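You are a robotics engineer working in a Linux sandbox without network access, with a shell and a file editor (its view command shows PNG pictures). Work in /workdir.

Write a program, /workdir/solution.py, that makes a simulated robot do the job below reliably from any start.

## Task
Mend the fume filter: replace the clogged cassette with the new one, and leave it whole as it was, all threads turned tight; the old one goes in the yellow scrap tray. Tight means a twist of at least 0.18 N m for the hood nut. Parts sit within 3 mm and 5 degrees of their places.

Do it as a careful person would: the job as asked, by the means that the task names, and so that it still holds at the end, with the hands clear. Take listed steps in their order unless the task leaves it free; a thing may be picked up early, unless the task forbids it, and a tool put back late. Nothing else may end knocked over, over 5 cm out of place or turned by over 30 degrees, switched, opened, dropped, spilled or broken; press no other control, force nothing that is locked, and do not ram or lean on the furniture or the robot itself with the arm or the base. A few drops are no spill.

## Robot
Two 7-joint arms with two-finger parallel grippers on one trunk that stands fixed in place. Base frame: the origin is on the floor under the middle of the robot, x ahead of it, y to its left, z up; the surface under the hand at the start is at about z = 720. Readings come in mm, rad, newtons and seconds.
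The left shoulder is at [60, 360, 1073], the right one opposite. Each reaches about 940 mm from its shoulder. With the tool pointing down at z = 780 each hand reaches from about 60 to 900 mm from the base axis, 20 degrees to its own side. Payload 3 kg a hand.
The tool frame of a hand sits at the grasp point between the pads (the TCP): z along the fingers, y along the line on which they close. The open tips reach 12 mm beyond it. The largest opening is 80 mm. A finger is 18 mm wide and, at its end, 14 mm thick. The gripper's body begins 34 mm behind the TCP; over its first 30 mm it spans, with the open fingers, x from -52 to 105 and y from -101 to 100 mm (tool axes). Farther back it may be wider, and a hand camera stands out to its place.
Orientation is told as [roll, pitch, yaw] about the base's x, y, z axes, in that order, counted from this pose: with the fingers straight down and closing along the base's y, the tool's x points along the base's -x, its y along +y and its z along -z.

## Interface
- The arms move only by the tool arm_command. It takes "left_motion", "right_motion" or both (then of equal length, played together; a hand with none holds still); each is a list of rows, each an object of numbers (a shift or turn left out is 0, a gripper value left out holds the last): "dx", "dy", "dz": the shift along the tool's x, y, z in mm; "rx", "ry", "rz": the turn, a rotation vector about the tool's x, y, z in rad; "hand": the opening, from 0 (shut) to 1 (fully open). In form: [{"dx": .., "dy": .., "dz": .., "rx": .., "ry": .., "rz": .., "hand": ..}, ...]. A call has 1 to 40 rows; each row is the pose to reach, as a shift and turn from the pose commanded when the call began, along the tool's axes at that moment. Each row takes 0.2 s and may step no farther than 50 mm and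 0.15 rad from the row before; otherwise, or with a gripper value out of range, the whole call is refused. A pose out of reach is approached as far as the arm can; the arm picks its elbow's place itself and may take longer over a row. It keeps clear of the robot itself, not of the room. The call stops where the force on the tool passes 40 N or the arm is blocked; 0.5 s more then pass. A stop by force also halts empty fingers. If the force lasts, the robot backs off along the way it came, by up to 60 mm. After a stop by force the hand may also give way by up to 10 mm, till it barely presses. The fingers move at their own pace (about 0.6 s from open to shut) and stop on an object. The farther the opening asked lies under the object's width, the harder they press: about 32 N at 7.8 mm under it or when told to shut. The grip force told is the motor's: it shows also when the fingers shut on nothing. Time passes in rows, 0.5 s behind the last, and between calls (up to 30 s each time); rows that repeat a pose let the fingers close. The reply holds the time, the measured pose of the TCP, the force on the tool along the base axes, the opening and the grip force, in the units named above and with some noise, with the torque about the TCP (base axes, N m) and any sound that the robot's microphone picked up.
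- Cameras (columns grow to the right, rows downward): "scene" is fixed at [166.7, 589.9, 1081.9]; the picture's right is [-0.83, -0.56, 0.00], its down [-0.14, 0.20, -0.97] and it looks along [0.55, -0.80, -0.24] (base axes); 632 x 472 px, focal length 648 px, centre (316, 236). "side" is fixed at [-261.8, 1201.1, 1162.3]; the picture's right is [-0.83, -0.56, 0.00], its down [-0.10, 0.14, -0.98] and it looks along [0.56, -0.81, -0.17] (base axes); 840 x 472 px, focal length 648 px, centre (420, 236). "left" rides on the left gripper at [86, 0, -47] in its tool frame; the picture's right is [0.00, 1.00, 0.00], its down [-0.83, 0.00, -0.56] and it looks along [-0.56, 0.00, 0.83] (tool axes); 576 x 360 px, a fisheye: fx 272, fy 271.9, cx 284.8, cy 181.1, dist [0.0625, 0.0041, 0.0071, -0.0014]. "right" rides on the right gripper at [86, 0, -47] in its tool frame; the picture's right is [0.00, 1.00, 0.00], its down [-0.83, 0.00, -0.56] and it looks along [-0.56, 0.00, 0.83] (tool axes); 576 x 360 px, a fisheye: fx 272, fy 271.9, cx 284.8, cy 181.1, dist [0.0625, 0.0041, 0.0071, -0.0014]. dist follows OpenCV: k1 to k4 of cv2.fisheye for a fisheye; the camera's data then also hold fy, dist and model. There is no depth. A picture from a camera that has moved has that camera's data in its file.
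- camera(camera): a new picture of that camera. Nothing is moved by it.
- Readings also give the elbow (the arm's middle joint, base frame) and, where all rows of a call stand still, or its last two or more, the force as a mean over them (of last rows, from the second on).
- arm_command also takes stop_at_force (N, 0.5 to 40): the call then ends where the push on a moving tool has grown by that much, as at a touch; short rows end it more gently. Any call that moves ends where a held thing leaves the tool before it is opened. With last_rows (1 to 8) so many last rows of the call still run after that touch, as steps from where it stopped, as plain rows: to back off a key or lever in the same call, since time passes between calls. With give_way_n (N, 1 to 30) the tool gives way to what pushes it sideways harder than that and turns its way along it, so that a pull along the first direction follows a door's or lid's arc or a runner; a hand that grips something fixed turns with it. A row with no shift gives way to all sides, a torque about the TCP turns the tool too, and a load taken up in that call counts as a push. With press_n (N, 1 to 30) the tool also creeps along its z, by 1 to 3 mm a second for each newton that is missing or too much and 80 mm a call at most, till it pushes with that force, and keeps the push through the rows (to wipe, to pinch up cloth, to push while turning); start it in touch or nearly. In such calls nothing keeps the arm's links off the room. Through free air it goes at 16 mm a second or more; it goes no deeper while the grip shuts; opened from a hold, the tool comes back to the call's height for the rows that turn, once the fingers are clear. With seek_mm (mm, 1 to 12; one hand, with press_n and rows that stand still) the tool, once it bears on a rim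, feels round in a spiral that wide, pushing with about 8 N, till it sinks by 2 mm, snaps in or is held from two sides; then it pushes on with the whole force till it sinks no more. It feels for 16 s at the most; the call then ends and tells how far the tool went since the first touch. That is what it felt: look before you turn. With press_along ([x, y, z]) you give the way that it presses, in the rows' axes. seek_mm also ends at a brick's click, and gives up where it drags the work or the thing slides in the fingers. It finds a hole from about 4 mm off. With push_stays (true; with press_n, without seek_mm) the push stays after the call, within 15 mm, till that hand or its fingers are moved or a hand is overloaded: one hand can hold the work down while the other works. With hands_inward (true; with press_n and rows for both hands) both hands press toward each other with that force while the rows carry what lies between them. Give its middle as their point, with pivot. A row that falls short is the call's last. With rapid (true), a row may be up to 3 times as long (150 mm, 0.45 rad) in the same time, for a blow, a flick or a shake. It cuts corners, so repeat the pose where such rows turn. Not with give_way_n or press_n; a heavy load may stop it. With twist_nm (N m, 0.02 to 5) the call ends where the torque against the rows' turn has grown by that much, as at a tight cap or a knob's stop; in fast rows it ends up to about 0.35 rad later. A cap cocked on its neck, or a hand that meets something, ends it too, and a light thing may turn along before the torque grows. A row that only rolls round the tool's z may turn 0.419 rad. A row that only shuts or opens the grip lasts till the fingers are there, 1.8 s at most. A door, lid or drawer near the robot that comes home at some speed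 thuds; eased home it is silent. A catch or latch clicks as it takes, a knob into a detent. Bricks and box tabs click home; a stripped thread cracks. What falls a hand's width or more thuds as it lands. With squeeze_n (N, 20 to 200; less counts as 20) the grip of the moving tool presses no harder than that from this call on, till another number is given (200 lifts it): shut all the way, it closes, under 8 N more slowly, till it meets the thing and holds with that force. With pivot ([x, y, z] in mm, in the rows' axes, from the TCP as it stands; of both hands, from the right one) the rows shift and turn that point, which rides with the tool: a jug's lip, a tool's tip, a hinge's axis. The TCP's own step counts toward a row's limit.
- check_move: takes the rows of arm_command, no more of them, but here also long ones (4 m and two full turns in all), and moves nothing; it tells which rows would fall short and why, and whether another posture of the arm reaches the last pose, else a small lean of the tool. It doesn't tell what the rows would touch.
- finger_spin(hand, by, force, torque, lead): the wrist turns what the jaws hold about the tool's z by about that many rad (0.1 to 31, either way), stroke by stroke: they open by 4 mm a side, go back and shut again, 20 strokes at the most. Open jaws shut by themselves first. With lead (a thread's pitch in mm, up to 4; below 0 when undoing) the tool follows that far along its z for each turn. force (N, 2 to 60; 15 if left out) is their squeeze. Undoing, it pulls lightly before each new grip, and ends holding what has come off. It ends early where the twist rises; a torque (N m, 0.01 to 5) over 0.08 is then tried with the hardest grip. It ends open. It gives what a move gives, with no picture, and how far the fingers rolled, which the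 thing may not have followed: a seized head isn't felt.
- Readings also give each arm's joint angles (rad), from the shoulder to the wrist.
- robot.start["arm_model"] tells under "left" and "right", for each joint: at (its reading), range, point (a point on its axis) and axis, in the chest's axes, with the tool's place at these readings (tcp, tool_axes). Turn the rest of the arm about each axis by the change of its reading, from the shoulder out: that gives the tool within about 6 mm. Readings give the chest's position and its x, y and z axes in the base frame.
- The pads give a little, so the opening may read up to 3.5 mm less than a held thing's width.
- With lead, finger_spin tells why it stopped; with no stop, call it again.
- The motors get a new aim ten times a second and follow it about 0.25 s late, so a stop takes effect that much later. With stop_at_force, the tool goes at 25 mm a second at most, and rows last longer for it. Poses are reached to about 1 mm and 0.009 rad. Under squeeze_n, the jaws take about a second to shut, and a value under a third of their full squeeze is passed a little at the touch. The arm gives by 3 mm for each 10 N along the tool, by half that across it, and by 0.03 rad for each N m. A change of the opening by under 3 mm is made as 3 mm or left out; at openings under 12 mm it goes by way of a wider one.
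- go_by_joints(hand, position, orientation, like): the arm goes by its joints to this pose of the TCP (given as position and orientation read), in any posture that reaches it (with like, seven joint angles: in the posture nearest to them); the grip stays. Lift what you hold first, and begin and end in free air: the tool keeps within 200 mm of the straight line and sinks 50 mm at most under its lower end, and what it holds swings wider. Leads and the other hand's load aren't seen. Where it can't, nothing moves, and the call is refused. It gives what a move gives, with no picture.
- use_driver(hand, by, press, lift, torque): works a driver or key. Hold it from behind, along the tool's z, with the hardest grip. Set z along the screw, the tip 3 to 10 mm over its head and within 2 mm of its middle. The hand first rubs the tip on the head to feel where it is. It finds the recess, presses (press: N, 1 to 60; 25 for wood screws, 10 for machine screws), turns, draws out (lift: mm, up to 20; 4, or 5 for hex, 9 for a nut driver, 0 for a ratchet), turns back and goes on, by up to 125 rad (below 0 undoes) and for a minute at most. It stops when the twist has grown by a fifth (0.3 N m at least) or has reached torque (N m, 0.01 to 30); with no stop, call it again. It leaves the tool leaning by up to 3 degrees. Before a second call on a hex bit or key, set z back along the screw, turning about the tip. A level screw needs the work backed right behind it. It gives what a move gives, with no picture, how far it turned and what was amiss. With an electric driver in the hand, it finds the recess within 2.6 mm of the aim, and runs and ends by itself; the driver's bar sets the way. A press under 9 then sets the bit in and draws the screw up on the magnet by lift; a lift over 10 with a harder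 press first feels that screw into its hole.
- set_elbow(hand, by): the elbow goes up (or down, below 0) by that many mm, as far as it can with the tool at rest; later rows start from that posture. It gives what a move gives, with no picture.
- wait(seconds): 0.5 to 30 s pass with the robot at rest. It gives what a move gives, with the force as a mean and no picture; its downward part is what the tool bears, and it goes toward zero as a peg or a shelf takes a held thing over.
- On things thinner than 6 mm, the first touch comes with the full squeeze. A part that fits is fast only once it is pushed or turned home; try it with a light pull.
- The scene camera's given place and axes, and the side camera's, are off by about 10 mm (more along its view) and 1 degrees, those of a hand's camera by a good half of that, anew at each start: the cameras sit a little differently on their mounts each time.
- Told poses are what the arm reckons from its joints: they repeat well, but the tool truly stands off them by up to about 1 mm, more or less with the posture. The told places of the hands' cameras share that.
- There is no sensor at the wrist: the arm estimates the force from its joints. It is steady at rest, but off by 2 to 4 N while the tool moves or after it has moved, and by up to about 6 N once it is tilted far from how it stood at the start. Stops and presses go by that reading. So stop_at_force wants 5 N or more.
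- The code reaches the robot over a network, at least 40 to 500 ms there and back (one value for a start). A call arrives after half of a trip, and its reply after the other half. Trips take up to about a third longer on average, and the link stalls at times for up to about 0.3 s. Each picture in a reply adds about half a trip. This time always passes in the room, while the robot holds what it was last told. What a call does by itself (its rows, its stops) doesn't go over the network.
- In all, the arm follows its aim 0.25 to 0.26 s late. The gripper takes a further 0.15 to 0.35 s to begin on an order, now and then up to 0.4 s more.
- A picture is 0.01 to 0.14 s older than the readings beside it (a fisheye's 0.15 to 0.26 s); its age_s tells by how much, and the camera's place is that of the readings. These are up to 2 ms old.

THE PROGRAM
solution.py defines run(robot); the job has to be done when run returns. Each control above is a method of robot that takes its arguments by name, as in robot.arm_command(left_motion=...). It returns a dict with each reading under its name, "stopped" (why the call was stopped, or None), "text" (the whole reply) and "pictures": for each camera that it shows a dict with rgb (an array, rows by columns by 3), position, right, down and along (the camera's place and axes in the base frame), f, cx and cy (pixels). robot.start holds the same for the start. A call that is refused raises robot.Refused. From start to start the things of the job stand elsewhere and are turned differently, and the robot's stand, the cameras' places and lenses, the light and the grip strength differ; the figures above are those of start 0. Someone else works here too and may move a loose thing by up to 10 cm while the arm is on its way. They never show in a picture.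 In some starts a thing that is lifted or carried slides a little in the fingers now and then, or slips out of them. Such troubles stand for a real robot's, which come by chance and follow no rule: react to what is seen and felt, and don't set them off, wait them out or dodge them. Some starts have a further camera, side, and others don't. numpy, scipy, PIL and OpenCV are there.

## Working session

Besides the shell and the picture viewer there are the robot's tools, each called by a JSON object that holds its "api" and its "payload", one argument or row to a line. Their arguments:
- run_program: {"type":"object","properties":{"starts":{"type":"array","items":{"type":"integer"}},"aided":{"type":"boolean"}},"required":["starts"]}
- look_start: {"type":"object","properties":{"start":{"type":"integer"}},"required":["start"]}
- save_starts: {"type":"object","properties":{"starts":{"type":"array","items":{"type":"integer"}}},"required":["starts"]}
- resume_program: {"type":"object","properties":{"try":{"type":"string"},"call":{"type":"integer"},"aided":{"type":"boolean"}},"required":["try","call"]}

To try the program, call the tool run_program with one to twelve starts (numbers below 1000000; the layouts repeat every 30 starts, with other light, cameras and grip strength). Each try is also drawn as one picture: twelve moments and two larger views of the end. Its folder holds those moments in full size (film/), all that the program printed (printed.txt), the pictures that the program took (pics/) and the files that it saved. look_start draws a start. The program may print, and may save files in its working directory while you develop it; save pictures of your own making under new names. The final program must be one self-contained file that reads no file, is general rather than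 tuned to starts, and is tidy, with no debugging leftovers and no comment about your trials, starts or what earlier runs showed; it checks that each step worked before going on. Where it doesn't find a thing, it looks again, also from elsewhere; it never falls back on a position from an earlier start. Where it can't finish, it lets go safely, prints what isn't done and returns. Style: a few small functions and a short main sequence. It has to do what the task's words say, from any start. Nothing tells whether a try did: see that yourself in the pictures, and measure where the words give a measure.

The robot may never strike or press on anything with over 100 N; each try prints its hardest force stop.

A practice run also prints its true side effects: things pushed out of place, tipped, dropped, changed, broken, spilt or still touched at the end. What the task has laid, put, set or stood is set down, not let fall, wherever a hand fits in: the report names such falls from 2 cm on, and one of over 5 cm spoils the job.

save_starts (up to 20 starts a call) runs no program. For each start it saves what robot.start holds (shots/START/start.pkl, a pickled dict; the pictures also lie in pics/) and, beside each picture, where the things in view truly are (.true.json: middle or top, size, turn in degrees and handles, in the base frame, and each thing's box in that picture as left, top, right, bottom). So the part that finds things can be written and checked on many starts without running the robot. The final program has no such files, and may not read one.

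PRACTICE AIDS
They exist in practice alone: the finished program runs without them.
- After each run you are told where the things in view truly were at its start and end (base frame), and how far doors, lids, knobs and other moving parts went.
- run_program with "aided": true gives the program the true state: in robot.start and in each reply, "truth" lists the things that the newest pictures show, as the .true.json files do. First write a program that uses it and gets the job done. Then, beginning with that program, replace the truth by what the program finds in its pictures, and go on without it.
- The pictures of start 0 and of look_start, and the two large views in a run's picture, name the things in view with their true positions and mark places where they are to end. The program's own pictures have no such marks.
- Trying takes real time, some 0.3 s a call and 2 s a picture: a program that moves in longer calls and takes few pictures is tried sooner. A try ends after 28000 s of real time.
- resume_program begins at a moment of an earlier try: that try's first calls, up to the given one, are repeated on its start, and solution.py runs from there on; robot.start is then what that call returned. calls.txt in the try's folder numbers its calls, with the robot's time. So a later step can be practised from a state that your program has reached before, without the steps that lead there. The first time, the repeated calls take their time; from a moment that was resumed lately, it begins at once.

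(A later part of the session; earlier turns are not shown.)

```bash
cd /workdir; cat src/a_shapes.py src/d_job.py
```

```text
"""Mend the fume filter: swap the clogged cassette for the new one and close it up tight.

Units are mm, rad and N. A pose is a 4x4 matrix in the base frame. A thing's frame lies in the
middle of its top face, x along its length; a hand's frame lies at the TCP, x the way that its
camera looks, z up.
"""
from dataclasses import dataclass
from functools import partial

import cv2
import numpy as np
from scipy.optimize import least_squares
from scipy.spatial.transform import Rotation

TABLE = 720.0
TRAVEL = TABLE + 180  # a hand at this height carries its load over the filter
ROD = 66.0            # each rod's distance from the middle of the filter
ROD_TOP = TABLE + 126
HOVER = 55.0          # how far over its grip the hand takes a last look
SLANT = 0.38          # how far the hand can lean back before its camera nears the table
SNUG = 0.08           # N m at the wrist that tell that a nut has met the hood
TIGHT = 0.25          # N m that it is then turned to
NIP = 0.42            # the further turn that it then gets, with the hardest grip
FAIR = 0.3            # the least score of a match in a picture
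SURE = 0.5            # the score at which no second look is needed
TRIES = 8
# The hand's poses for sighting the filter: its turn in degrees, its height, how far it stands back.
SIGHTS = [(45, 200, 20), (0, 180, 20), (-45, 200, 20), (-90, 210, 0), (-150, 210, 10), (0, 320, 120)]

# The workplace, from the middle of the filter's foot: x to the left, y to the front.
MAT = np.array([[-350, -25], [310, 210]])      # where things are set down
WITHIN = np.array([[-390, -105], [420, 260]])  # where they are looked for
LOOKOUTS = [(0, 130), (220, 130), (-220, 130), (130, 10), (-130, 10)]
FIXTURES = [  # the middle of each one's top, and half its length and width
    ((0, 0, 10), (108, 12)),       # the filter's brackets
    ((0, 0, 50), (86, 42)),        # its fan box
    ((0, 0, 126), (76, 28)),       # its stack
    ((0, -310, 70), (600, 200)),   # the foot of the leaflet stands
    ((620, 0, 95), (200, 400)),    # the kit on the next mat
    ((-590, 0, 180), (200, 400)),  # the high bench
]


class Mishap(Exception):
    """A step went wrong and is worth another try."""


class Stuck(Exception):
    """The job cannot go on."""


# ---------------------------------------------------------------- poses

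def pose(x=0.0, y=0.0, z=0.0, yaw=0.0):
    c, s = np.cos(yaw), np.sin(yaw)
    return np.array([[c, -s, 0, x], [s, c, 0, y], [0, 0, 1, z], [0, 0, 0, 1.0]])


def nudge(step):
    """The poses (..., 4, 4) for shifts and rotation vectors (..., 6)."""
    step = np.asarray(step, float)
    out = np.zeros(step.shape[:-1] + (4, 4))
    out[..., :3, :3] = Rotation.from_rotvec(step[..., 3:]).as_matrix()
    out[..., :3, 3], out[..., 3, 3] = step[..., :3], 1
    return out


def step_between(start, end):
    """The shift and rotation vector from one pose to another, in the axes of the first."""
    change = np.linalg.inv(start) @ end
    return np.r_[change[:3, 3], Rotation.from_matrix(change[:3, :3]).as_rotvec()]


def apply(frame, points):
    return points @ np.swapaxes(frame[..., :3, :3], -1, -2) + frame[..., None, :3, 3]


def heading(frame):
    return np.arctan2(frame[..., 1, 0], frame[..., 0, 0])


def wrap(angle):
    return (angle + np.pi) % (2 * np.pi) - np.pi


def raised(frame, by):
    return pose(z=by) @ frame


def level(frame, z):
    return pose(*frame[:2, 3], z, heading(frame))


def apart(a, b):
    return np.linalg.norm(a[..., :2, 3] - b[..., :2, 3], axis=-1)


# ---------------------------------------------------------------- shapes

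def outline(half_x, half_y, corner, x=0.0, z=0.0, spacing=3.0):
    """Points and outward normals (n, 6) round a rectangle with rounded corners."""
    half = np.array([half_x, half_y])
    u, v = (np.linspace(-h, h, int(2 * h / spacing) + 2) for h in half)
    rim = np.array([(a, b) for a in u for b in v if abs(a) == half_x or abs(b) == half_y])
    core = np.clip(rim, corner - half, half - corner)
    normal = (rim - core) / np.linalg.norm(rim - core, axis=1, keepdims=True)
    flat = np.zeros((len(rim), 1))
    return np.hstack([core + corner * normal + [x, 0], flat + z, normal, flat])


def cutout(*shape, **where):
    return outline(*shape, **where) * [1, 1, 1, -1, -1, -1]


def plate_edges(window):
    body, ears = outline(58, 28, 4), outline(76, 11, 9, spacing=2)
    holes = [cutout(3.5, 3.5, 3.5, x=x, spacing=1) for x in (-ROD, ROD)]
    return np.vstack([body[abs(body[:, 1]) > 13], ears[abs(ears[:, 0]) > 60], *holes, window])


@dataclass
class Patch:
    points: np.ndarray     # points at one height that show one colour
    tint: tuple            # the shares of red, green and blue there
    light: float = 0.2     # its least brightness, as a multiple of the mat's


@dataclass
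class Kind:
    edges: np.ndarray      # the sharp edges of its top
    patches: list          # its colours, that of its top first
    half: tuple            # half its length and width
    thick: float           # from its top face down to its foot
    tall: float = 0.0      # what stands above its top face
    turns: int = 2         # how many ways round it looks the same
    width: float = 0.0     # where it is gripped
    grip_z: float = 0.0    # the TCP's height over its top face in a grip
    offsets: tuple = (0,)  # how far ahead of the TCP its middle may lie, the best first

    def ways_round(self):
        return np.array([pose(yaw=2 * np.pi * i / self.turns) for i in range(self.turns)])

    def footprint(self, places):
        """For each place, points round the thing's foot."""
        return apply(places, outline(*self.half, 1, z=-self.thick, spacing=20)[:, :3])

    def grips(self):
        """The hand's poses in the thing's frame, and what speaks against each."""
        grips = [way @ pose(-offset, 0, self.grip_z) for offset in self.offsets for way in self.ways_round()]
        return np.array(grips), np.repeat(self.offsets, self.turns) / 3

    def slants(self):
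        """The same for a hand that leans back."""
        grips, cost = self.grips()
        return grips @ pose(-4, 0, 1) @ nudge([0, 0, 0, 0, -SLANT, 0]), cost

    def touches(self):
        """The same for a hand that rests its fingertips on the thing."""
        offsets = [offset for offset in (0, 10) if offset < self.half[1] / 2]
        touches = [pose(yaw=i * np.pi / 6) @ pose(-x, 0, self.tall + 12) for x in offsets for i in range(12)]
        return np.array(touches), np.repeat(offsets, 12) / 3


def cassette(*colour):
    return Kind(plate_edges(cutout(53, 23, 0.5)), [Patch(outline(55.5, 25.5, 2), *colour)], (76, 28), 20,
                width=56, grip_z=-1, offsets=(4, 12, 20))


def on_both_rods(radius):
    return np.vstack([outline(radius, radius, radius, x=x) for x in (-ROD, ROD)])


GREY, RED, BLUE = (1 / 3, 1 / 3, 1 / 3), (0.65, 0.17, 0.18), (0.17, 0.26, 0.57)
NEW, FLEECE, CLOGGED = cassette(GREY, 1.6), cassette(BLUE), cassette((0.45, 0.33, 0.22))
HOOD = Kind(plate_edges(cutout(15, 15, 15, z=26, spacing=2)), [Patch(outline(54, 24, 4), GREY)], (76, 28), 8,
            tall=26, width=35, grip_z=15)
NUT = Kind(np.vstack([outline(12.3, 12.3, 12.3), cutout(3, 3, 3, spacing=0.75)]), [Patch(outline(8, 8, 8), RED)],
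           (13, 13), 15, turns=12, width=25.3, grip_z=2)
TRAY = Kind(outline(95, 50, 6), [Patch(outline(88, 43, 6), (0.54, 0.41, 0.05))], (95, 50), 25)
TRAY_FLOOR = 4
TRAY_WALLS = [((92, 0), (3, 50)), ((-92, 0), (3, 50)), ((0, 47), (95, 3)), ((0, -47), (95, 3))]
FLEECE_FRONT = Patch(np.linspace([-50, 28, -33], [50, 28, -33], 21), BLUE)
FILTER = Kind(on_both_rods(12.3), [Patch(on_both_rods(8), RED), FLEECE_FRONT], (79, 28), 133)


@dataclass(eq=False)
class Thing:
    name: str
    kind: Kind
    seat: np.ndarray = None  # its place in the filter's frame
    pose: np.ndarray = None  # where it was last seen or felt

    def on_mat(self):
        return self.pose[2, 3] < TABLE + self.kind.thick + 2


# ---------------------------------------------------------------- knowing the bench

def hand_points(opening):
    """Points on the underside of a hand with its fingers that far open."""
    body = [(x, y, 34) for x in (-38, 0, 38) for y in np.linspace(-101, 101, 11)]
    camera = [(x, y, 34) for x in np.linspace(-105, 38, 8) for y in (-20, 20)]
    collar = [(52, y, 44) for y in (-20, 0, 20)]
    fingers = [(x, side * (opening / 2 + out), z) for x in (-9, 9) for side in (-1, 1)
               for out, z in ((0, -12), (14, -12), (26, 12))]
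    return np.array(body + camera + collar + fingers)


def gap(points, top, half):
    """The least distance of each set of points from a box that stands on the table."""
    local = apply(np.linalg.inv(top), points)
    return np.maximum((abs(local[..., :2]) - half).max(-1), local[..., 2]).min(-1)


@dataclass
class Way:
    arm: Arm
    grip: np.ndarray
    goal: np.ndarray
    ease: float
    merit: float


class Bench:
    """The two arms, and what is known of the things before them."""

    def __init__(self, robot):
        self.arms = [Arm(robot, side) for side in ("left", "right")]
        self.filter = pose(700, 0, TABLE, np.pi / 2)  # till it is found, the middle of the arms' reach
        self.nuts = [Thing("hood nut", NUT, pose(x, 0, 133)) for x in (ROD, -ROD)]
        self.hood = Thing("inlet hood", HOOD, pose(z=118))
        self.fleece = Thing("fleece cassette", FLEECE, pose(z=110))
        self.clogged = Thing("clogged cassette", CLOGGED, pose(z=90))
        self.new = Thing("new cassette", NEW, pose(z=90))
        self.tray = Thing("scrap tray", TRAY)
        self.things = [*self.nuts, self.hood, self.fleece, self.clogged, self.new, self.tray]
        self.booked = {}   # room on the mat that is kept for a thing
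        self.shunned = []  # places where setting a thing down has failed
        self.working = self.arms[1]

    def use(self, arm):
        """Make this the working arm and clear the other away."""
        for other in self.arms:
            if other is not arm and apart(other.pose, other.rest) > 20:
                other.travel(other.rest)
        self.working = arm
        return arm

    def nearest(self, place):
        return min(self.arms, key=lambda arm: apart(arm.shoulder, place))

    def find(self, arm, kind, places, span, may_lie=None):
        """Look for a thing near the places from where the hand is; while in doubt, from all over the mat."""
        score, found = detect(arm.view(), kind, places, span, may_lie)
        lookouts = [pose(*(self.filter @ pose(*spot))[:2, 3], TABLE + 350) for spot in LOOKOUTS]
        for lookout in sorted(lookouts, key=lambda p: apart(p, places[0])):
            if score < (FAIR if apart(found, places[0]) < 15 else SURE):
                self.use(arm).travel(arm.within_reach(lookout))
                hits = (score, found), detect(arm.view(), kind, places, 450, may_lie)
                score, found = max(hits, key=lambda hit: hit[0])
        return found if score >= FAIR else None

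    def may_lie(self, thing, points, eye):
        """Tells for each point whether it is on the bench and not in line with a thing of the same colour."""
        flat = apply(np.linalg.inv(self.filter), points)[..., :2]
        free = ((flat > WITHIN[0]) & (flat < WITHIN[1])).all(-1)
        rays = (points - eye) / np.linalg.norm(points - eye, axis=-1, keepdims=True)
        for other in self.things:
            alike = other is not thing and other.kind.patches[0].tint == thing.kind.patches[0].tint
            if alike and other.pose is not None and apart(other.pose, self.filter) > 40:
                free &= np.linalg.norm(np.cross(rays, other.pose[:3, 3] - eye), axis=-1) > 1.3 * thing.kind.half[1]
        return free

    def locate(self, arm, thing, span=130):
        """Bring the thing's pose up to date: it may have been moved, or have fallen."""
        heights = [thing.pose[2, 3], TABLE + thing.kind.thick]
        if thing.seat is not None and apart(thing.pose, self.filter) < 120:
            heights += [TABLE + thing.seat[2, 3], ROD_TOP + thing.kind.thick]
        places = [level(thing.pose, z) for z in dict.fromkeys(np.round(heights))]
        found = self.find(arm, thing.kind, places, span, partial(self.may_lie, thing))
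        if found is None:
            raise Stuck(f"the {thing.name} is nowhere to be seen")
        in_tray = thing is not self.tray and (abs(step_between(self.tray.pose, found)[:2]) < TRAY.half).all()
        thing.pose = level(found, TABLE + TRAY_FLOOR + thing.kind.thick) if in_tray else found

    def look_round(self):
        for thing in filter(Thing.on_mat, self.things):
            self.locate(self.working, thing)

    def find_filter(self, arm):
        found = self.find(arm, FILTER, [raised(self.filter, FILTER.thick + off) for off in (0, -12, 12)], 450)
        if found is None:
            raise Stuck("the filter is nowhere to be seen")
        self.filter = level(found, TABLE)

    def sight_nuts(self, arm):
        """Look at the two nuts from all round, and give each sighting."""
        for yaw, height, back in SIGHTS:
            hand = pose(*self.filter[:2, 3], TABLE + height, np.radians(yaw) * arm.sign) @ pose(-back)
            self.use(arm).travel(arm.within_reach(hand))
            view = arm.view()
            for nut in self.nuts:
                score, found = detect(view, NUT, [self.filter @ nut.seat], 45)
                if score >= FAIR:
                    yield view.picture, nut.seat, view.project(found[:3, 3])

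    def calibrate(self, arm):
        """Work out the true place of the arm's camera, and the filter's."""
        for _ in range(3):
            mount, place, agreeing = fit_mount(list(self.sight_nuts(arm)), self.filter)
            if agreeing >= 8:
                arm.mount, arm.filter, self.filter = mount, place, place
                return
            self.find_filter(arm)
        raise Stuck("the filter's nuts could not be made out")

    def survey(self):
        self.find_filter(self.arms[1])
        for arm, loose in zip(self.arms[::-1], (self.tray, self.new)):
            self.calibrate(arm)
            loose.pose = raised(self.filter, loose.kind.thick)
            self.locate(arm, loose, 450)
        self.filter = self.nearest(self.filter).filter
        for thing in (*self.nuts, self.hood, self.fleece, self.clogged):
            thing.pose = self.filter @ thing.seat
        self.book_spots()

    def boxes(self, without):
        loose = [(level(t.pose, t.pose[2, 3] + t.kind.tall), t.kind.half) for t in self.things if t is not without]
        walls = [(self.tray.pose @ pose(*top), half) for top, half in TRAY_WALLS if without.kind is NUT]
        return loose + walls + [(self.filter @ pose(*top), half) for top, half in FIXTURES]

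    def ease(self, arm, thing, places, grips):
        """The margin of reach and room (mm, 10 will do) for the thing at each place in each grip."""
        hands = places[:, None] @ grips
        points = apply(hands, hand_points(thing.kind.width + 24))
< truncated lines 337-359 >
...   """The poses of the thing at the best spot of the mat where these arms can handle it."""
        kind = thing.kind
        yaws = np.arange(0, 2 * np.pi / kind.turns, np.pi / 6)
        local = np.array([pose(x, y, kind.thick, yaw) for x in np.arange(*MAT[:, 0], 10)
                          for y in np.arange(*MAT[:, 1], 10) for yaw in yaws])
        spots = self.filter @ local
        room = self.clearance(thing, spots)
        free = (room >= 6) & (self.overhang(thing, spots) < 0.01)
        if not free.any():
            raise Stuck(f"there is no room for the {thing.name}")
        merit = room.clip(max=20) / 2 - np.hypot(local[:, 0, 3] / 50, (local[:, 1, 3] - 30) / 20)
        spots, rims, merit = spots[free], kind.footprint(spots[free]), merit[free]
        for other in self.things:
            if other is not thing:
                place, finger_room = self.booked.get(other, other.pose), (30, other.kind.width / 2 + 26)
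                clear = np.minimum(gap(rims, place, other.kind.half), gap(rims, place, finger_room))
                merit += 3 * clear.clip(max=12)
        for place in self.shunned:
            merit -= 100 * (apart(spots, place) < 80)
        for arm in arms:
            merit += 5 * self.ease(arm, thing, spots, kind.grips()[0][:kind.turns]).max(1)
        return spots[merit.argmax()] @ kind.ways_round()

    def book_spots(self):
        """Keep room for the large parts, and for a change of hands where no arm spans filter and tray."""
        if max(min(arm.reach_left(t.pose) for t in (self.clogged, self.tray)) for arm in self.arms) < 0:
            self.booked[self.clogged] = self.free_spot(self.clogged, self.arms)[0]
        for thing in (self.fleece, self.hood):
            self.booked[thing] = self.free_spot(thing, [self.nearest(self.filter)])[0]

    def way(self, arm, thing, start, goals, holds=Kind.grips):
        """The arm's best way to bring the thing from start to one of the goals in one grip."""
        grips, cost = holds(thing.kind)
        ends = start[None], goals
        ease = np.minimum(*(self.ease(arm, thing, end, grips) for end in ends))
        wrists = sum(abs(arm.wrist_for(end[:, None] @ grips) - arm.WRIST_MIDDLE) for end in ends)
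        stretch = sum(apart(arm.shoulder, end[0]) for end in ends)
        merit = ease - cost - wrists - stretch / 100 - apart(goals, goals[0])[:, None] / 5
        goal, grip = np.unravel_index(merit.argmax(), merit.shape)
        return Way(arm, grips[grip], goals[goal], ease[goal, grip], merit[goal, grip])

    def best_way(self, thing, target, holds=Kind.grips):
        """The better arm's way to one of the poses target(arm)."""
        ways = [self.way(arm, thing, thing.pose, target(arm), holds) for arm in self.arms]
        return max(ways, key=lambda way: way.merit)

    def detour(self, thing, target):
        """Where no one grip spans the way to target, the way to a spot for a new grip; else None."""
        direct = self.best_way(thing, target)
        if direct.ease >= 3:
            return None
        taker = self.best_way(thing, lambda arm: thing.pose[None]).arm
        putter = max(self.arms, key=lambda arm: self.way(arm, thing, target(arm)[0], target(arm)).merit)
        legs = [(self.way(taker, thing, thing.pose, spot[None]), self.way(putter, thing, spot, target(putter)))
                for spot in self.free_spot(thing, {taker, putter})]
        there, onward = max(legs, key=lambda pair: pair[0].merit + pair[1].merit)
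        return there if min(there.ease, onward.ease) > direct.ease + 3 else None

    def way_out(self, thing):
        """The way to draw a thing along the mat to where there is more room to grip it, or None."""
        places = np.array([pose(run * np.cos(angle), run * np.sin(angle)) @ thing.pose
                           for angle in np.arange(24) * np.pi / 12 for run in range(10, 200, 10)])
        room = np.minimum.accumulate(self.clearance(thing, places).reshape(24, -1), axis=1).ravel()
        free = (room > 0) & (self.overhang(thing, places) <= self.overhang(thing, thing.pose[None]))
        gain = np.where(free, self.best_ease(thing, places) - self.best_ease(thing, thing.pose[None]), -np.inf)
        best = np.argmax(gain + room.clip(max=8) - apart(places, thing.pose) / 50)
        return self.best_way(thing, lambda arm: places[[best]], Kind.touches) if gain[best] > 3 else None


# ---------------------------------------------------------------- handling

def is_fast(arm):
    """Pull lightly at what the fingers hold; tells whether it stays."""
    return arm.move(raised(arm.pose, 8), 2, stop_at_force=6)


def unscrew(arm):
    for _ in range(6):
        if not is_fast(arm) or "come off" in arm.spin(-31, lead=-1.0):
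            return
        arm.grip(0)
    raise Mishap("a hood nut does not come off")


def bears(arm, by, twist):
    """Turn the nut down by that much at most; tells whether it has reached the twist."""
    why = arm.spin(by, torque=twist)
    if why and "twist" not in why and "too hard" not in why:
        raise Mishap(f"turning a hood nut failed ({why})")
    return bool(why)


def straddle(arm, thing, hand):
    """Put the open fingers round the thing."""
    arm.travel(raised(hand, 30 + thing.kind.tall / 2))
    arm.grip(thing.kind.width + 24)
    if all(arm.lower(hand, 5) for _ in range(3)):
        raise Mishap(f"something is in the way at the {thing.name}")


def approach(bench, arm, thing, grip):
    """Look at the thing from just above, and see that it is still where it was."""
    bench.use(arm).travel(raised(thing.pose @ grip, HOVER))
    arm.grip(thing.kind.width + 24)
    expected = thing.pose
    bench.locate(arm, thing)
    change = step_between(expected, thing.pose)
    if np.linalg.norm(change[:3]) > 15 or abs(change[5]) > 0.15:
        raise Mishap(f"the {thing.name} has moved")


def drag(bench, thing, way):
    """Draw the thing along the mat under the fingertips."""
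    arm = way.arm
    approach(bench, arm, thing, way.grip)
    arm.grip(12)
    arm.lower(raised(thing.pose @ way.grip, -6), 5)
    if not -4 < (arm.pose - thing.pose @ way.grip)[2, 3] < 14:  # one side of it may rest on something
        raise Mishap(f"the fingertips missed the {thing.name}")
    arm.move(way.goal @ way.grip, 5, press_n=5)
    arm.go(raised(arm.pose, HOVER), 15)
    thing.pose = way.goal
    bench.locate(arm, thing)
    if bench.hemmed_in(thing) and bench.way_out(thing):
        raise Mishap(f"there is still no room round the {thing.name}")


def take(bench, arm, thing, grip):
    """Grip the thing, unscrew it if need be, and lift it."""
    approach(bench, arm, thing, grip)
    straddle(arm, thing, thing.pose @ grip)
    arm.grip(0)
    if abs(arm.width - thing.kind.width) > 3.5:
        raise Mishap(f"the fingers missed the {thing.name}")
    if thing.kind is NUT and apart(thing.pose, bench.filter @ thing.seat) < 8:
        unscrew(arm)
    arm.load, arm.hold = thing, np.linalg.inv(grip)
    arm.rise()


def hold_over(arm, place):
    """Bring the load to place, allowing for how it lies in the fingers; returns how far it has slid."""
    kind, before = arm.load.kind, arm.hold
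    arm.travel(raised(place, 12) @ np.linalg.inv(before))
    seen = (apply(before, kind.edges[:, :3])[:, 0] < 0) | (kind.edges[:, 2] > 0) | (kind is NUT)
    turn = pose(yaw=heading(before))
    edges = np.hstack([apply(turn, kind.edges[seen, i:i + 3]) for i in (0, 3)])
    doubt = [0.5, 0.3, 4, 0, 0, 0] if kind is NUT else [6, 0.5, 4, 0, 0.08, 0.05 if kind is HOOD else 0.003]
    score, found = refine(arm.view(), edges, arm.pose @ before @ turn.T, doubt, 0.25)
    now = np.linalg.inv(arm.pose) @ found @ turn
    slide = np.linalg.norm(step_between(before, now) * [1, 1, 1, ROD, ROD, ROD])
    sure = score > (0.25 if kind is HOOD else 0.4)
    if sure and slide > 4:
        arm.hold = now
    arm.go(place @ np.linalg.inv(arm.hold), 10)
    return slide if sure else np.inf


def set_down(bench, arm, goal):
    thing = arm.load
    bench.shunned.append(goal)
    hold_over(arm, raised(goal, 28))
    arm.lower(raised(goal, -10) @ np.linalg.inv(arm.hold))
    if thing.pose[2, 3] > goal[2, 3] + 7:
        raise Mishap(f"something lies where the {thing.name} was to go")
    arm.release()
    arm.go(raised(arm.pose, HOVER), 15)
    thing.pose = level(thing.pose, goal[2, 3])
    bench.shunned.pop()
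    bench.booked.pop(thing, None)
    bench.locate(arm, thing)


def put_in_tray(bench, arm, goal):
    thing = arm.load
    set_down(bench, arm, goal)
    bench.locate(arm, bench.tray)
    ends = apply(np.linalg.inv(bench.tray.pose) @ thing.pose, thing.kind.edges[:, :3])
    if (abs(ends[:, :2]) > TRAY.half).any():
        raise Mishap(f"the {thing.name} is not in the tray")


def meet_rods(arm, goal, force, radius, play):
    """Lower the load onto the rods and feel it in, unless it has slid by more than play."""
    thing = arm.load
    if hold_over(arm, level(goal, ROD_TOP + thing.kind.thick + 6)) > play:
        raise Mishap(f"the {thing.name} has slid in the fingers")
    arm.lower(raised(goal, -3) @ np.linalg.inv(arm.hold), 2)
    if thing.pose[2, 3] > goal[2, 3] + 1.5:
        arm.seek(force, radius)


def check_seat(arm, thing, seat):
    """Lift the open hand and see that the thing lies level on its seat."""
    arm.go(raised(arm.pose, HOVER + 10), 15)
    doubt = [0.3, 0.3, 3, 0, 0, 0] if thing.kind is NUT else [2, 2, 3, 0.02, 0.03, 0.03]
    score, found = refine(arm.view(), thing.kind.edges, seat, doubt)
    miss = step_between(seat, found)
    thing.pose = seat
    if score < 0.35 or np.linalg.norm(miss[:3]) > 3.5 or np.linalg.norm(miss[3:]) > 0.06:
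        raise Mishap(f"the {thing.name} is not on its seat")


def put_on_rods(bench, arm, goal):
    thing = arm.load
    meet_rods(arm, goal, force=6, radius=5, play=12)
    if thing.pose[2, 3] > goal[2, 3] + 4:
        raise Mishap(f"the {thing.name} does not go down the rods")
    arm.release()
    check_seat(arm, thing, goal)


def start_thread(bench, arm, goal):
    meet_rods(arm, goal, force=5, radius=4, play=4)
    arm.move(arm.pose @ pose(yaw=-2), press_n=5)
    if not is_fast(arm):
        raise Mishap("a hood nut has not caught its thread")
    arm.release()
    arm.rise()


def recover(bench, thing):
    """Get the working hand free and empty, and see afresh where the thing is."""
    arm = bench.working
    if arm.load:
        arm.rise()
        spots = bench.free_spot(thing, [arm])
        set_down(bench, arm, spots[bench.ease(arm, thing, spots, np.linalg.inv(arm.hold)[None]).argmax()])
    else:
        arm.grip(max(arm.width, thing.kind.width) + 6)
        arm.rise()
        bench.locate(arm, thing)


def carry(bench, thing, way, put):
    take(bench, way.arm, thing, way.grip)
    put(bench, way.arm, way.goal)


def fetch_out(bench, thing):
    """Move a thing that an upright hand has no room to grip: a nut with the hand aslant, or else by a drag."""
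    if thing.kind is NUT:
        way = bench.best_way(thing, lambda arm: bench.free_spot(thing, [arm]), Kind.slants)
        if way.ease >= 1:
            return carry(bench, thing, way, set_down)
    way = bench.way_out(thing)
    if way:
        drag(bench, thing, way)


def bring(bench, thing, target, put):
    """Put the thing at one of the poses target(arm), by way of the mat if need be."""
    detour = bench.detour(thing, target)
    if detour:
        carry(bench, thing, detour, set_down)
    carry(bench, thing, bench.best_way(thing, target), put)


# ---------------------------------------------------------------- the job

def park(bench, thing):
    if not thing.on_mat() or bench.overhang(thing, thing.pose[None])[0] > 5:
        carry(bench, thing, bench.best_way(thing, lambda arm: bench.free_spot(thing, [arm])), set_down)
    bench.booked.pop(thing, None)


def scrap(bench, thing):
    tray = bench.tray
    arm = bench.use(bench.nearest(tray.pose))
    arm.travel(arm.within_reach(pose(*tray.pose[:2, 3], TRAVEL + 20)))
    bench.locate(arm, tray)
    z = TRAY_FLOOR + thing.kind.thick - TRAY.thick
    inside = np.array([pose(x, 0, z) @ way for x in (0, -10, 10) for way in thing.kind.ways_round()])
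    bring(bench, thing, lambda arm: tray.pose @ inside, put_in_tray)


def refit(bench, thing):
    ways = thing.kind.ways_round()[:1 if thing in (bench.hood, bench.fleece) else None]
    put = start_thread if thing.kind is NUT else put_on_rods
    bring(bench, thing, lambda arm: arm.filter @ thing.seat @ ways, put)


def run_down(bench, nut, twist=SNUG):
    """Turn the nut till it bears on the hood; returns the arm and its pose round the nut."""
    way = bench.best_way(nut, lambda arm: arm.filter @ nut.seat[None])
    arm, hand = bench.use(way.arm), raised(way.goal @ way.grip, 2)  # the nut draws the hand down as it turns
    straddle(arm, nut, hand)
    for _ in range(8):
        down = bears(arm, 31, twist)
        arm.go(hand)
        if down:
            return arm, hand
    raise Mishap("a hood nut does not come to bear")


def tighten(bench, nut):
    """Nip the nut up with the hardest grip, and feel that it turns no more."""
    arm, hand = run_down(bench, nut, TIGHT)
    arm.grip(0)
    arm.move(hand @ pose(yaw=-NIP))
    arm.release()
    if not bears(arm, 1.2, TIGHT):
        raise Mishap("a hood nut still turns")
    check_seat(arm, nut, arm.filter @ nut.seat)


def persist(bench, step, thing):
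    """Do a step; where it goes wrong, free the hand, look again and try anew."""
    for attempt in range(TRIES):
        try:
            if attempt:
                recover(bench, thing)
            if attempt == 2:
                bench.look_round()
            if bench.hemmed_in(thing):
                fetch_out(bench, thing)
            return step(bench, thing)
        except Mishap as mishap:
            print(f"Trying again: {mishap}.")
    raise Stuck(f"no try with the {thing.name} worked")


def clear_away(bench):
    for arm in sorted(bench.arms, key=lambda a: a is not bench.working):
        try:
            if arm.load:
                recover(bench, arm.load)
            arm.grip(arm.width + 6)
            arm.rise()
            arm.travel(arm.rest)
        except (Mishap, Stuck) as why:
            print(f"The {arm.side} hand is not clear: {why}.")


def run(robot):
    bench = Bench(robot)
    steps = [(park, thing) for thing in (*bench.nuts, bench.hood, bench.fleece)] + [(scrap, bench.clogged)]
    steps += [(refit, thing) for thing in (bench.new, bench.fleece, bench.hood, *bench.nuts[::-1])]
    steps += [(run_down, nut) for nut in bench.nuts] + [(tighten, nut) for nut in bench.nuts * 2]
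    try:
        bench.survey()
        while steps:
            persist(bench, *steps[0])
            steps.pop(0)
    except (Mishap, Stuck, robot.Refused) as why:
        undone = (f"{step.__name__.replace('_', ' ')} the {thing.name}" for step, thing in steps)
        print(f"Stopped: {why}. Not done: {', '.join(undone)}.")
    clear_away(bench)
```

```bash
cd /workdir; cat src/c_arm.py; sed -n 128,175p src/d_job.py
```

```text
# ---------------------------------------------------------------- moving

class Arm:
    TOOL_AXES = np.array([-1, 1, -1, -1, 1, -1])  # from a hand's frame to the rows' axes
    WRIST_MIDDLE = -0.785
    WRIST_HEIGHT = 207

    def __init__(self, robot, side):
        self.robot, self.side = robot, side
        self.sign = 1 if side == "left" else -1
        self.shoulder = pose(60, 360 * self.sign, 1073)
        self.rest = pose(380, 350 * self.sign, TABLE + 380)
        self.mount = np.zeros(6)
        self.filter = None  # the filter's pose on the table, as this arm reckons it
        self.load = None    # the thing in the fingers
        self.hold = None    # its pose in the hand's frame
        self.read(robot.start)

    def read(self, reply):
        self.pose = pose(*reply[f"{self.side}_position"])
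        self.pose[:3, :3] = Rotation.from_euler("xyz", reply[f"{self.side}_orientation"]).as_matrix()
        self.wrist = reply[f"{self.side}_joint angles"][6]
        self.width = reply[f"{self.side}_grip_width"]
        self.stopped = reply["stopped"] or ""
        if self.load:
            self.load.pose = self.pose @ self.hold
        return reply

    def command(self, rows, **options):
        self.read(self.robot.arm_command(**{f"{self.side}_motion": rows}, **options))
        if self.load and abs(self.width - self.load.kind.width) > 8:
            lost, self.load = self.load, None
            lost.pose = level(lost.pose, TABLE + lost.kind.thick)
            raise Mishap(f"the {lost.name} slipped out of the fingers")

    def view(self):
        self.read(self.robot.wait(seconds=0.5))
        return View(self.robot.camera(camera=self.side)["pictures"][self.side], self.mount)

    def wrist_for(self, hands, near=WRIST_MIDDLE):
        """The last joint's angle at these poses, taken within half a turn of near."""
        offset = hands[..., :2, 3] - self.shoulder[:2, 3]
        return near + wrap(self.sign * (heading(hands) - np.arctan2(offset[..., 1], offset[..., 0])) - near)

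    def reach_left(self, hands):
        wrists = hands @ pose(z=self.WRIST_HEIGHT)
        return 720 - np.hypot(apart(wrists, self.shoulder) - 88, (wrists - self.shoulder)[..., 2, 3])

    def spare(self, hands):
        """What these poses leave of the arm's reach and of its wrist's turn, in mm."""
        return np.minimum(self.reach_left(hands), 50 * (2.6 - abs(self.wrist_for(hands) - self.WRIST_MIDDLE)))

    def within_reach(self, hand):
        while self.reach_left(hand) < 25:
            hand = pose(*(0.02 * (self.shoulder - hand)[:2, 3]), 5) @ hand
        return hand

    def leaned(self, hand):
        """At full stretch the hand leans out a little, which leaves the elbow some bend."""
        x, y = (hand - self.shoulder)[:2, 3] / apart(hand, self.shoulder)
        angle = np.clip((6 - self.reach_left(hand)) / self.WRIST_HEIGHT, 0, 0.05)
        return hand @ nudge([0, 0, 0, *angle * np.array([y, -x, 0]) @ hand[:3, :3]])

    def way_to(self, goal, step):
        """Poses along a straight line, turning the way round that the wrist allows."""
        start, end = (np.r_[p[:3, 3], Rotation.from_matrix(p[:3, :3]).as_euler("xyz")] for p in (self.pose, goal))
        roll = self.sign * (self.wrist_for(goal) - self.wrist_for(self.pose, self.wrist))
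        end[5] = start[5] + roll + wrap(end[5] - start[5] - roll)
        count = int(max(np.linalg.norm(end[:3] - start[:3]) / step, np.linalg.norm(end[3:] - start[3:]) / 0.12))
        return [self.leaned(nudge([*p[:3], *Rotation.from_euler("xyz", p[3:]).as_rotvec()]))
                for p in np.linspace(start, end, count + 2)[1:]]

    def move(self, goal, step=35, **options):
        """Go straight to goal; tells whether something stopped the hand on its way."""
        way = self.way_to(goal, step)
        for first in range(0, len(way), 24):
            steps = [step_between(self.pose, p) * self.TOOL_AXES for p in way[first:first + 24]]
            self.command([dict(zip(("dx", "dy", "dz", "rx", "ry", "rz"), s.tolist())) for s in steps], **options)
            if self.stopped:
                return True
        return False

    def go(self, goal, step=35):
        """Go to goal through free air, with care on the way down among the things."""
        care = {"stop_at_force": 15} if goal[2, 3] < min(self.pose[2, 3], TRAVEL) - 15 else {}
        if self.move(goal, step, **care) or np.linalg.norm((goal - self.pose)[:3, 3]) > 8:
            raise Mishap(f"the {self.side} hand did not get where it was sent")

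    def lower(self, goal, step=3):
        """Go gently down to goal; tells whether it touched something."""
        return self.move(goal, step, stop_at_force=6)

    def rise(self, z=TRAVEL):
        if self.pose[2, 3] < z - 5:
            self.go(raised(self.pose, z - self.pose[2, 3]), 10 if self.load else 25)

    def travel(self, goal):
        """Go to goal, over the top of the filter unless it is close by."""
        step = 25 if self.load else 35
        if apart(self.pose, goal) > 20 or abs(wrap(heading(goal) - heading(self.pose))) > 0.2:
            self.rise()
            if goal[2, 3] < TRAVEL:
                self.go(raised(goal, TRAVEL - goal[2, 3]), step)
        self.go(goal, step)

    def grip(self, width):
        """Set the opening. A stop halts the fingers, so the order is then given again."""
        for _ in range(3):
            self.command([{"hand": min(width / 80, 1.0)}] * 2)
            if not self.stopped:
                return
        raise Mishap(f"the {self.side} fingers are blocked")

    def release(self):
        self.load = None
        self.grip(self.width + 6)

    def seek(self, force, radius):
        """Press straight down and feel round till the load sinks onto what it bears on."""
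        down = -self.pose[2, :3] * self.TOOL_AXES[:3]
        self.command([{}] * 2, press_n=force, seek_mm=radius, press_along=down.tolist())

    def spin(self, by, **options):
        """Turn what is between the fingers; tells why it stopped."""
        self.read(self.robot.finger_spin(hand=self.side, by=by, force=30, **options))
        return self.stopped
        self.filter = self.nearest(self.filter).filter
        for thing in (*self.nuts, self.hood, self.fleece, self.clogged):
            thing.pose = self.filter @ thing.seat
        self.book_spots()

    def boxes(self, without):
        loose = [(level(t.pose, t.pose[2, 3] + t.kind.tall), t.kind.half) for t in self.things if t is not without]
        walls = [(self.tray.pose @ pose(*top), half) for top, half in TRAY_WALLS if without.kind is NUT]
        return loose + walls + [(self.filter @ pose(*top), half) for top, half in FIXTURES]

    def ease(self, arm, thing, places, grips):
        """The margin of reach and room (mm, 10 will do) for the thing at each place in each grip."""
        hands = places[:, None] @ grips
        points = apply(hands, hand_points(thing.kind.width + 24))
        feet = places[:, None, None, :3, 3] * [1, 1, 0]
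        room = [np.where(gap(feet, *box) < 0, np.inf, gap(points, *box)) for box in self.boxes(thing)]
        return np.min([*room, arm.spare(hands)], axis=0).clip(max=10)

    def best_ease(self, thing, places):
        """The same for the best grip of either arm."""
        return np.max([self.ease(arm, thing, places, thing.kind.grips()[0]) for arm in self.arms], (0, 2))

    def hemmed_in(self, thing):
        return thing.on_mat() and self.best_ease(thing, thing.pose[None])[0] < 3

    def clearance(self, thing, places):
        """How far the thing at each place is from the others."""
        rims = thing.kind.footprint(places)
        return np.min([gap(rims, *box) for box in self.boxes(thing)], axis=0)

    def overhang(self, thing, places):
        """How far the thing at each place reaches over the mat's edge."""
        rims = thing.kind.footprint(np.linalg.inv(self.filter) @ places)[..., :2]
        return np.maximum(MAT[0] - rims, rims - MAT[1]).max(axis=(1, 2)).clip(min=0)

    def free_spot(self, thing, arms):
        """The poses of the thing at the best spot of the mat where these arms can handle it."""
        kind = thing.kind
        yaws = np.arange(0, 2 * np.pi / kind.turns, np.pi / 6)
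        local = np.array([pose(x, y, kind.thick, yaw) for x in np.arange(*MAT[:, 0], 10)
                          for y in np.arange(*MAT[:, 1], 10) for yaw in yaws])
        spots = self.filter @ local
        room = self.clearance(thing, spots)
        free = (room >= 6) & (self.overhang(thing, spots) < 0.01)
        if not free.any():
            raise Stuck(f"there is no room for the {thing.name}")
        merit = room.clip(max=20) / 2 - np.hypot(local[:, 0, 3] / 50, (local[:, 1, 3] - 30) / 20)
        spots, rims, merit = spots[free], kind.footprint(spots[free]), merit[free]
```

```bash
cd /workdir; cat src/b_vision.py; cat dev/hooks.py; sed -n 60,112p runs/048_start231/calls.txt | cut -c1-260
```

```text
# ---------------------------------------------------------------- seeing

class View:
    """A hand camera's picture; mount is the correction of the camera's told place."""

    def __init__(self, picture, mount=np.zeros(6)):
        self.picture = picture
        told = np.eye(4)
        told[:3] = np.column_stack([picture[k] for k in ("right", "down", "along", "position")])
        self.camera = told @ nudge(mount)

    def project(self, points):
        lens = self.picture
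        ray = (points - self.camera[:3, 3]) @ self.camera[:3, :3]
        radius = np.hypot(ray[..., 0], ray[..., 1]) + 1e-9
        angle = np.arctan2(radius, ray[..., 2])
        bent = angle * np.polyval([*lens["dist"][::-1], 1], angle ** 2) / radius
        return ray[..., :2] * bent[..., None] * [lens["f"], lens["fy"]] + [lens["cx"], lens["cy"]]

    def sample(self, points):
        """The colours at a grid of points (n, m, 3); NaN outside the picture."""
        image = cv2.GaussianBlur(self.picture["rgb"].astype(np.float32), (0, 0), 0.6)
        pixels = self.project(points).astype(np.float32)
        return cv2.remap(image, pixels, None, cv2.INTER_LINEAR, borderValue=(np.nan,) * 3)


def level_grid(centre, span, cell):
    """A level grid of points round centre, rows along x."""
    steps = np.arange(-span, span + cell / 2, cell)
    return centre + np.stack(np.broadcast_arrays(steps[:, None], steps, 0), -1)


def likeness(view, grid, patch):
    """How much the patch's colour shows at its height by the grid, the bulk of the picture taken as grey."""
    pixels = view.picture["rgb"].reshape(-1, 3).astype(float)
    plain = pixels[np.ptp(pixels, axis=1) <= 0.35 * pixels.max(1)]
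    colours = view.sample(grid + [0, 0, patch.points[0, 2]])
    colours = np.nan_to_num(colours / (np.median(plain, axis=0) + 1)) + 1e-3
    off = np.linalg.norm(colours / colours.sum(-1, keepdims=True) - patch.tint, axis=-1)
    return np.exp(-(off / 0.16) ** 2) * np.clip(4 * colours.mean(-1) / patch.light - 3, 0, 1)


def edge_field(colours, cell):
    """Each pixel's edge strength (0 to 1), with twice its direction as the phase."""
    shade = cv2.GaussianBlur(np.log(colours + 15), (0, 0), 0.8)
    along_x, along_y = np.gradient(shade, cell, axis=(0, 1))
    field = np.nan_to_num(((along_x + 1j * along_y) ** 2).mean(-1))
    return field / (abs(field) + 0.025 ** 2)


def gather(image, points, weights, cell):
    """For each pixel, the weighted mean of the image at these offsets from it."""
    index = np.round(points[:, :2] / cell).astype(int)
    size = abs(index).max()
    kernel = np.zeros((2 * size + 1,) * 2, np.float32)
    np.add.at(kernel, tuple((index + size).T), weights / len(points))
    return cv2.filter2D(image.astype(np.float32), -1, kernel, borderType=cv2.BORDER_CONSTANT)


def search(view, kind, near, span, may_lie=None):
    """The kind's best match within span of a level pose, where it may lie: (score, pose)."""
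    cell = 1.0 if kind is NUT else 2.0
    grid = level_grid(near[:3, 3], span + kind.half[0] + 30, cell)
    field, likes = edge_field(view.sample(grid), cell), [likeness(view, grid, patch) for patch in kind.patches]
    allowed = np.linalg.norm(grid - near[:3, 3], axis=-1) <= span
    if may_lie:
        allowed &= may_lie(grid, view.camera[:3, 3])
    edges, best = kind.edges[kind.edges[:, 2] == 0], (0.0, near)
    for yaw in heading(near) + np.radians([0] if kind is NUT else np.arange(-90, 90, 3)):
        rim, phase = apply(pose(yaw=yaw), edges[:, :3]), 2 * (np.arctan2(edges[:, 4], edges[:, 3]) + yaw)
        match = gather(field.real, rim, np.cos(phase), cell) + gather(field.imag, rim, np.sin(phase), cell)
        for like, patch in zip(likes, kind.patches):
            match *= gather(like, apply(pose(yaw=yaw), patch.points[:, :3]), 1.0, cell) * allowed
        if match.max() > best[0]:
            best = match.max(), pose(*grid.reshape(-1, 3)[match.argmax()], yaw)
    return best


def edge_scores(view, edges, poses, probe):
    """For each pose, how well its edges part one even colour from others (0 to 1)."""
    inner, outer = (np.log(view.sample(apply(poses, edges[:, :3] + side * probe * edges[:, 3:])) + 15)
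                    for side in (-1, 1))
    seen = np.isfinite(inner)
    own = np.where(seen, inner, 0).sum(1, keepdims=True) / (seen.sum(1, keepdims=True) + 1e-9)
    step, stray = abs(inner - outer).mean(-1), abs(inner - own).mean(-1)
    return np.nan_to_num(step / (step + 0.2) * np.exp(-(stray / 0.6) ** 2)).mean(-1)


def refine(view, edges, guess, doubt, finest=0.5):
    """The pose near guess whose edges fit best, given the doubt in each axis: (score, pose)."""
    random = np.random.default_rng(0)
    mean, scatter = np.zeros(6), np.eye(6)
    for probe in np.geomspace(min(0.7 * max(doubt), 2.5), finest, 16):
        steps = random.multivariate_normal(mean, scatter, 500, check_valid="ignore")
        merit = edge_scores(view, edges, guess @ nudge(steps * doubt), probe) - 0.002 * (steps ** 2).sum(1)
        best = steps[np.argsort(-merit)[:30]]
        scatter = 0.6 * (best - mean).T @ (best - mean) / len(best) + 0.2 * scatter
        mean = best.mean(0)
    found = guess @ nudge(mean * doubt)
    return edge_scores(view, edges, found[None], 1.2)[0], found


def detect(view, kind, places, span, may_lie=None):
    """The best match for this kind near one of the places (the likeliest first): (score, pose)."""
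    hits = [search(view, kind, near, span, may_lie) for near in places]
    score, found = max(hits, key=lambda hit: hit[0] + 0.1 * (hit is hits[0]))
    return score, refine(view, kind.edges, found, [2, 2, 0, 0, 0, 0 if kind is NUT else 0.03])[1]


def fit_mount(sightings, guess):
    """From sightings (picture, nut's seat, pixel): the camera's mount, the filter's pose, how many agree."""
    def misses(unknown):
        filter_pose = guess @ nudge([*unknown[6:8], 0, 0, 0, unknown[8]])
        out = [unknown[:3] / 5, unknown[3:6] / 0.012]
        for picture, seat, pixel in sightings:
            nut = (filter_pose @ seat)[:3, 3]
            mm_per_pixel = np.linalg.norm(nut - picture["position"]) / picture["f"]
            out.append((View(picture, unknown[:6]).project(nut) - pixel) * mm_per_pixel / 0.4)
        return np.concatenate(out)

    fit = least_squares(misses, np.zeros(9), loss="cauchy", x_scale=[1, 1, 1, .01, .01, .01, 1, 1, .01])
    agreeing = (np.linalg.norm(fit.fun[6:].reshape(-1, 2), axis=1) < 2.5).sum()
    return fit.x[:6], guess @ nudge([*fit.x[6:8], 0, 0, 0, fit.x[8]]), agreeing



# ================= development hooks =================
_log = open("log.txt", "w")
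_state = {"t": 0.0, "truth": [], "calls": 0, "text": "", "reply": {}, "goal": np.eye(4)}
def _p(*a):
    print("%6.1f #%d" % (_state["t"], _state["calls"]), *a, file=_log, flush=True)
def _f(v, n=1):
    return "[" + " ".join(("%." + str(n) + "f") % x for x in v) + "]"
def _pose(P):
    e = np.degrees(Rotation.from_matrix(P[:3, :3]).as_euler("xyz"))
    return _f(P[:3, 3]) + _f(e)
def _true(thing):
    name = {"scrap tray": "yellow scrap tray"}.get(thing.name, thing.name)
    c = [t for t in _state["truth"] if t.get("name") == name and "centre" in t]
    if not c:
        return "no truth"
    mid = thing.pose @ [0, 0, (thing.kind.tall - thing.kind.thick) / 2, 1]
    t = min(c, key=lambda t: np.linalg.norm(np.array(t["centre"]) - mid[:3]))
    return "est-true %s dyaw %.1f tilt %s" % (_f(mid[:3] - t["centre"]), (np.degrees(heading(thing.pose)) - t.get("yaw", 0) + 90) % 180 - 90, t.get("tilt"))
class _Robot:
    def __init__(self, r):
        self._r = r; self.start = r.start; self.Refused = r.Refused
    def __getattr__(self, name):
        f = getattr(self._r, name)
        def call(**k):
            _state["calls"] += 1
            try:
                r = f(**k)
            except self._r.Refused as e:
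                _p("REFUSED", name, e); raise
            _state["t"] = r.get("time_s", _state["t"]); _state["truth"] = r.get("truth", _state["truth"]); _state["text"] = r.get("text", ""); _state["reply"] = r if "left_position" in r else _state["reply"]
            if r.get("stopped") and name == "arm_command" and "stop_at_force" not in k and "seek_mm" not in k:
                _p("STOP", r["stopped"])
            if "thud" in r.get("text", "") or "crack" in r.get("text", ""):
                _p("SOUND", [l for l in r["text"].splitlines() if "thud" in l or "crack" in l])
            if _state["t"] > 2300 and not _state.get("late"):
                _state["late"] = 1; raise Stuck("dev time limit")
            return r
        return call
def _wrap(owner, name, after=None, before=None):
    f = getattr(owner, name) if owner else globals()[name]
    def g(*a, **k):
        if before: before(*a, **k)
        try:
            r = f(*a, **k)
        except (Mishap, Stuck) as e:
            if not getattr(e, "_seen", 0): _p("!!", type(e).__name__, e, "in", name)
            e._seen = 1; raise
        if after: after(r, *a, **k)
        return r
    g.__name__ = name
    setattr(owner, name, g) if owner else globals().__setitem__(name, g)
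def _ft(arm):
    r = _state["reply"]; return "F" + _f(r[arm.side + "_wrist_force"]) + " M" + _f(r[arm.side + "_moment"], 2) + " w %.1f" % arm.width
_wrap(None, "persist", before=lambda b, s, t: _p("=====", s.__name__, t.name))
_wrap(None, "recover", before=lambda b, t: _p("--- recover", t.name))
_wrap(None, "carry", before=lambda b, t, w, put: _p("carry", w.arm.side, "grip", _pose(w.grip), "goal", _pose(w.goal), "ease %.1f" % w.ease, put.__name__))
_wrap(None, "search", after=lambda r, v, k, near, span, may_lie=None: span > 50 and (r[0] < 0.55) and _p("   search z %.0f span %.0f -> %.2f" % (near[2, 3], span, r[0])))
_wrap(None, "refine", after=lambda r, v, e, g, d, finest=0.5: d[2] > 0 and _p("   refine %.2f" % r[0], _f(step_between(g, r[1]) * [1, 1, 1, 57.3, 57.3, 57.3])))
_wrap(None, "fit_mount", after=lambda r, s, g: _p("mount", len(s), r[2], _f(r[0] * [1, 1, 1, 57.3, 57.3, 57.3], 2), "filter", _pose(r[1])))
_wrap(Bench, "locate", after=lambda r, b, arm, t, span=130: _p("  locate", t.name, _pose(t.pose), _true(t)))
_wrap(None, "take", after=lambda r, b, arm, t, g: _p("  taken", _ft(arm), _true(t)))
_wrap(None, "hold_over", after=lambda r, arm, place: _p("  hold_over slide %.1f" % r, "hold", _pose(arm.hold), _true(arm.load)))
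_wrap(Arm, "lower", after=lambda r, arm, goal, step=3: _p("  lower", r, "off", _f((arm.pose - goal)[:3, 3]), _ft(arm), _true(arm.load) if arm.load else ""))
_wrap(Arm, "seek", after=lambda r, arm, f, rad: _p("  seek", arm.stopped, _pose(arm.pose), _state["reply"].get("the %s tool went since the first touch" % arm.side), _ft(arm)))
def _yaws():
    return [(int(t["yaw"]), int(t["centre"][2])) for t in sorted([t for t in _state["truth"] if t.get("name") == "hood nut"], key=lambda t: -t["centre"][1])]
_wrap(Arm, "spin", after=lambda r, arm, by, **k: _p("  spin", by, "rolled", _state["reply"].get("fingers rolled"), _state["reply"].get("strokes"), r[:40], _pose(arm.pose), _yaws(), "CRACK" if "crack" in _state["text"] else ""))
_wrap(None, "check_seat", after=lambda r, arm, t, seat: _p("  seated", _true(t), _yaws()))
_wrap(Arm, "move", after=lambda r, arm, goal, step=35, **k: (("press_n" in k) or (goal[2, 3] > 860 and "stop_at_force" in k and step == 2)) and _p("  move", k, r, _pose(arm.pose), _ft(arm)))
_wrap(Bench, "way_out", after=lambda r, b, t: r and _p("  way_out", r.arm.side, _pose(r.grip), "goal", _pose(r.goal), "ease %.1f" % r.ease))
for _n in ("approach", "drag", "fetch_out", "run_down", "straddle", "set_down", "put_in_tray", "meet_rods", "put_on_rods", "start_thread", "tighten", "unscrew", "bears"):
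    _wrap(None, _n)
_wrap(Arm, "go", before=lambda arm, goal, step=35: _state.__setitem__("goal", goal), after=lambda r, arm, goal, step=35: np.linalg.norm((goal - arm.pose)[:3, 3]) > 2.5 and _p("  go short", _pose(goal), _pose(arm.pose)))
_run = run
def run(robot):
    try:
        _run(_Robot(robot))
    finally:
        _p("END last goal", _pose(_state["goal"]))
60 295.7 s finger_spin
61 297.2 s arm_command
62 302.7 s arm_command
63 304.2 s arm_command
64 307.5 s arm_command
65 308.9 s arm_command
66 310.3 s arm_command
67 311.5 s wait
68 311.6 s camera
69 316.0 s arm_command
70 317.7 s arm_command
71 318.8 s wait
72 319.0 s camera
73 320.5 s wait
74 320.6 s camera
75 322.1 s wait
76 322.3 s camera
77 326.7 s arm_command
78 327.8 s wait
79 328.0 s camera
80 332.2 s wait
81 332.4 s camera
82 338.0 s arm_command
83 339.4 s arm_command
84 340.6 s wait
85 340.9 s camera
86 346.9 s arm_command
87 348.3 s arm_command
88 350.3 s arm_command
89 351.5 s wait
90 351.6 s camera
91 357.5 s arm_command
92 359.7 s arm_command
93 361.0 s arm_command
94 362.1 s wait
95 362.2 s camera
96 368.2 s arm_command
97 369.4 s arm_command
98 370.7 s arm_command
99 371.9 s wait
100 372.0 s camera
101 378.0 s arm_command
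102 379.3 s arm_command
103 380.5 s arm_command
104 381.7 s wait
105 381.8 s camera
106 387.8 s arm_command
107 389.3 s arm_command
108 390.7 s arm_command
109 395.4 s arm_command
110 396.5 s arm_command
111 397.3 s arm_command
```

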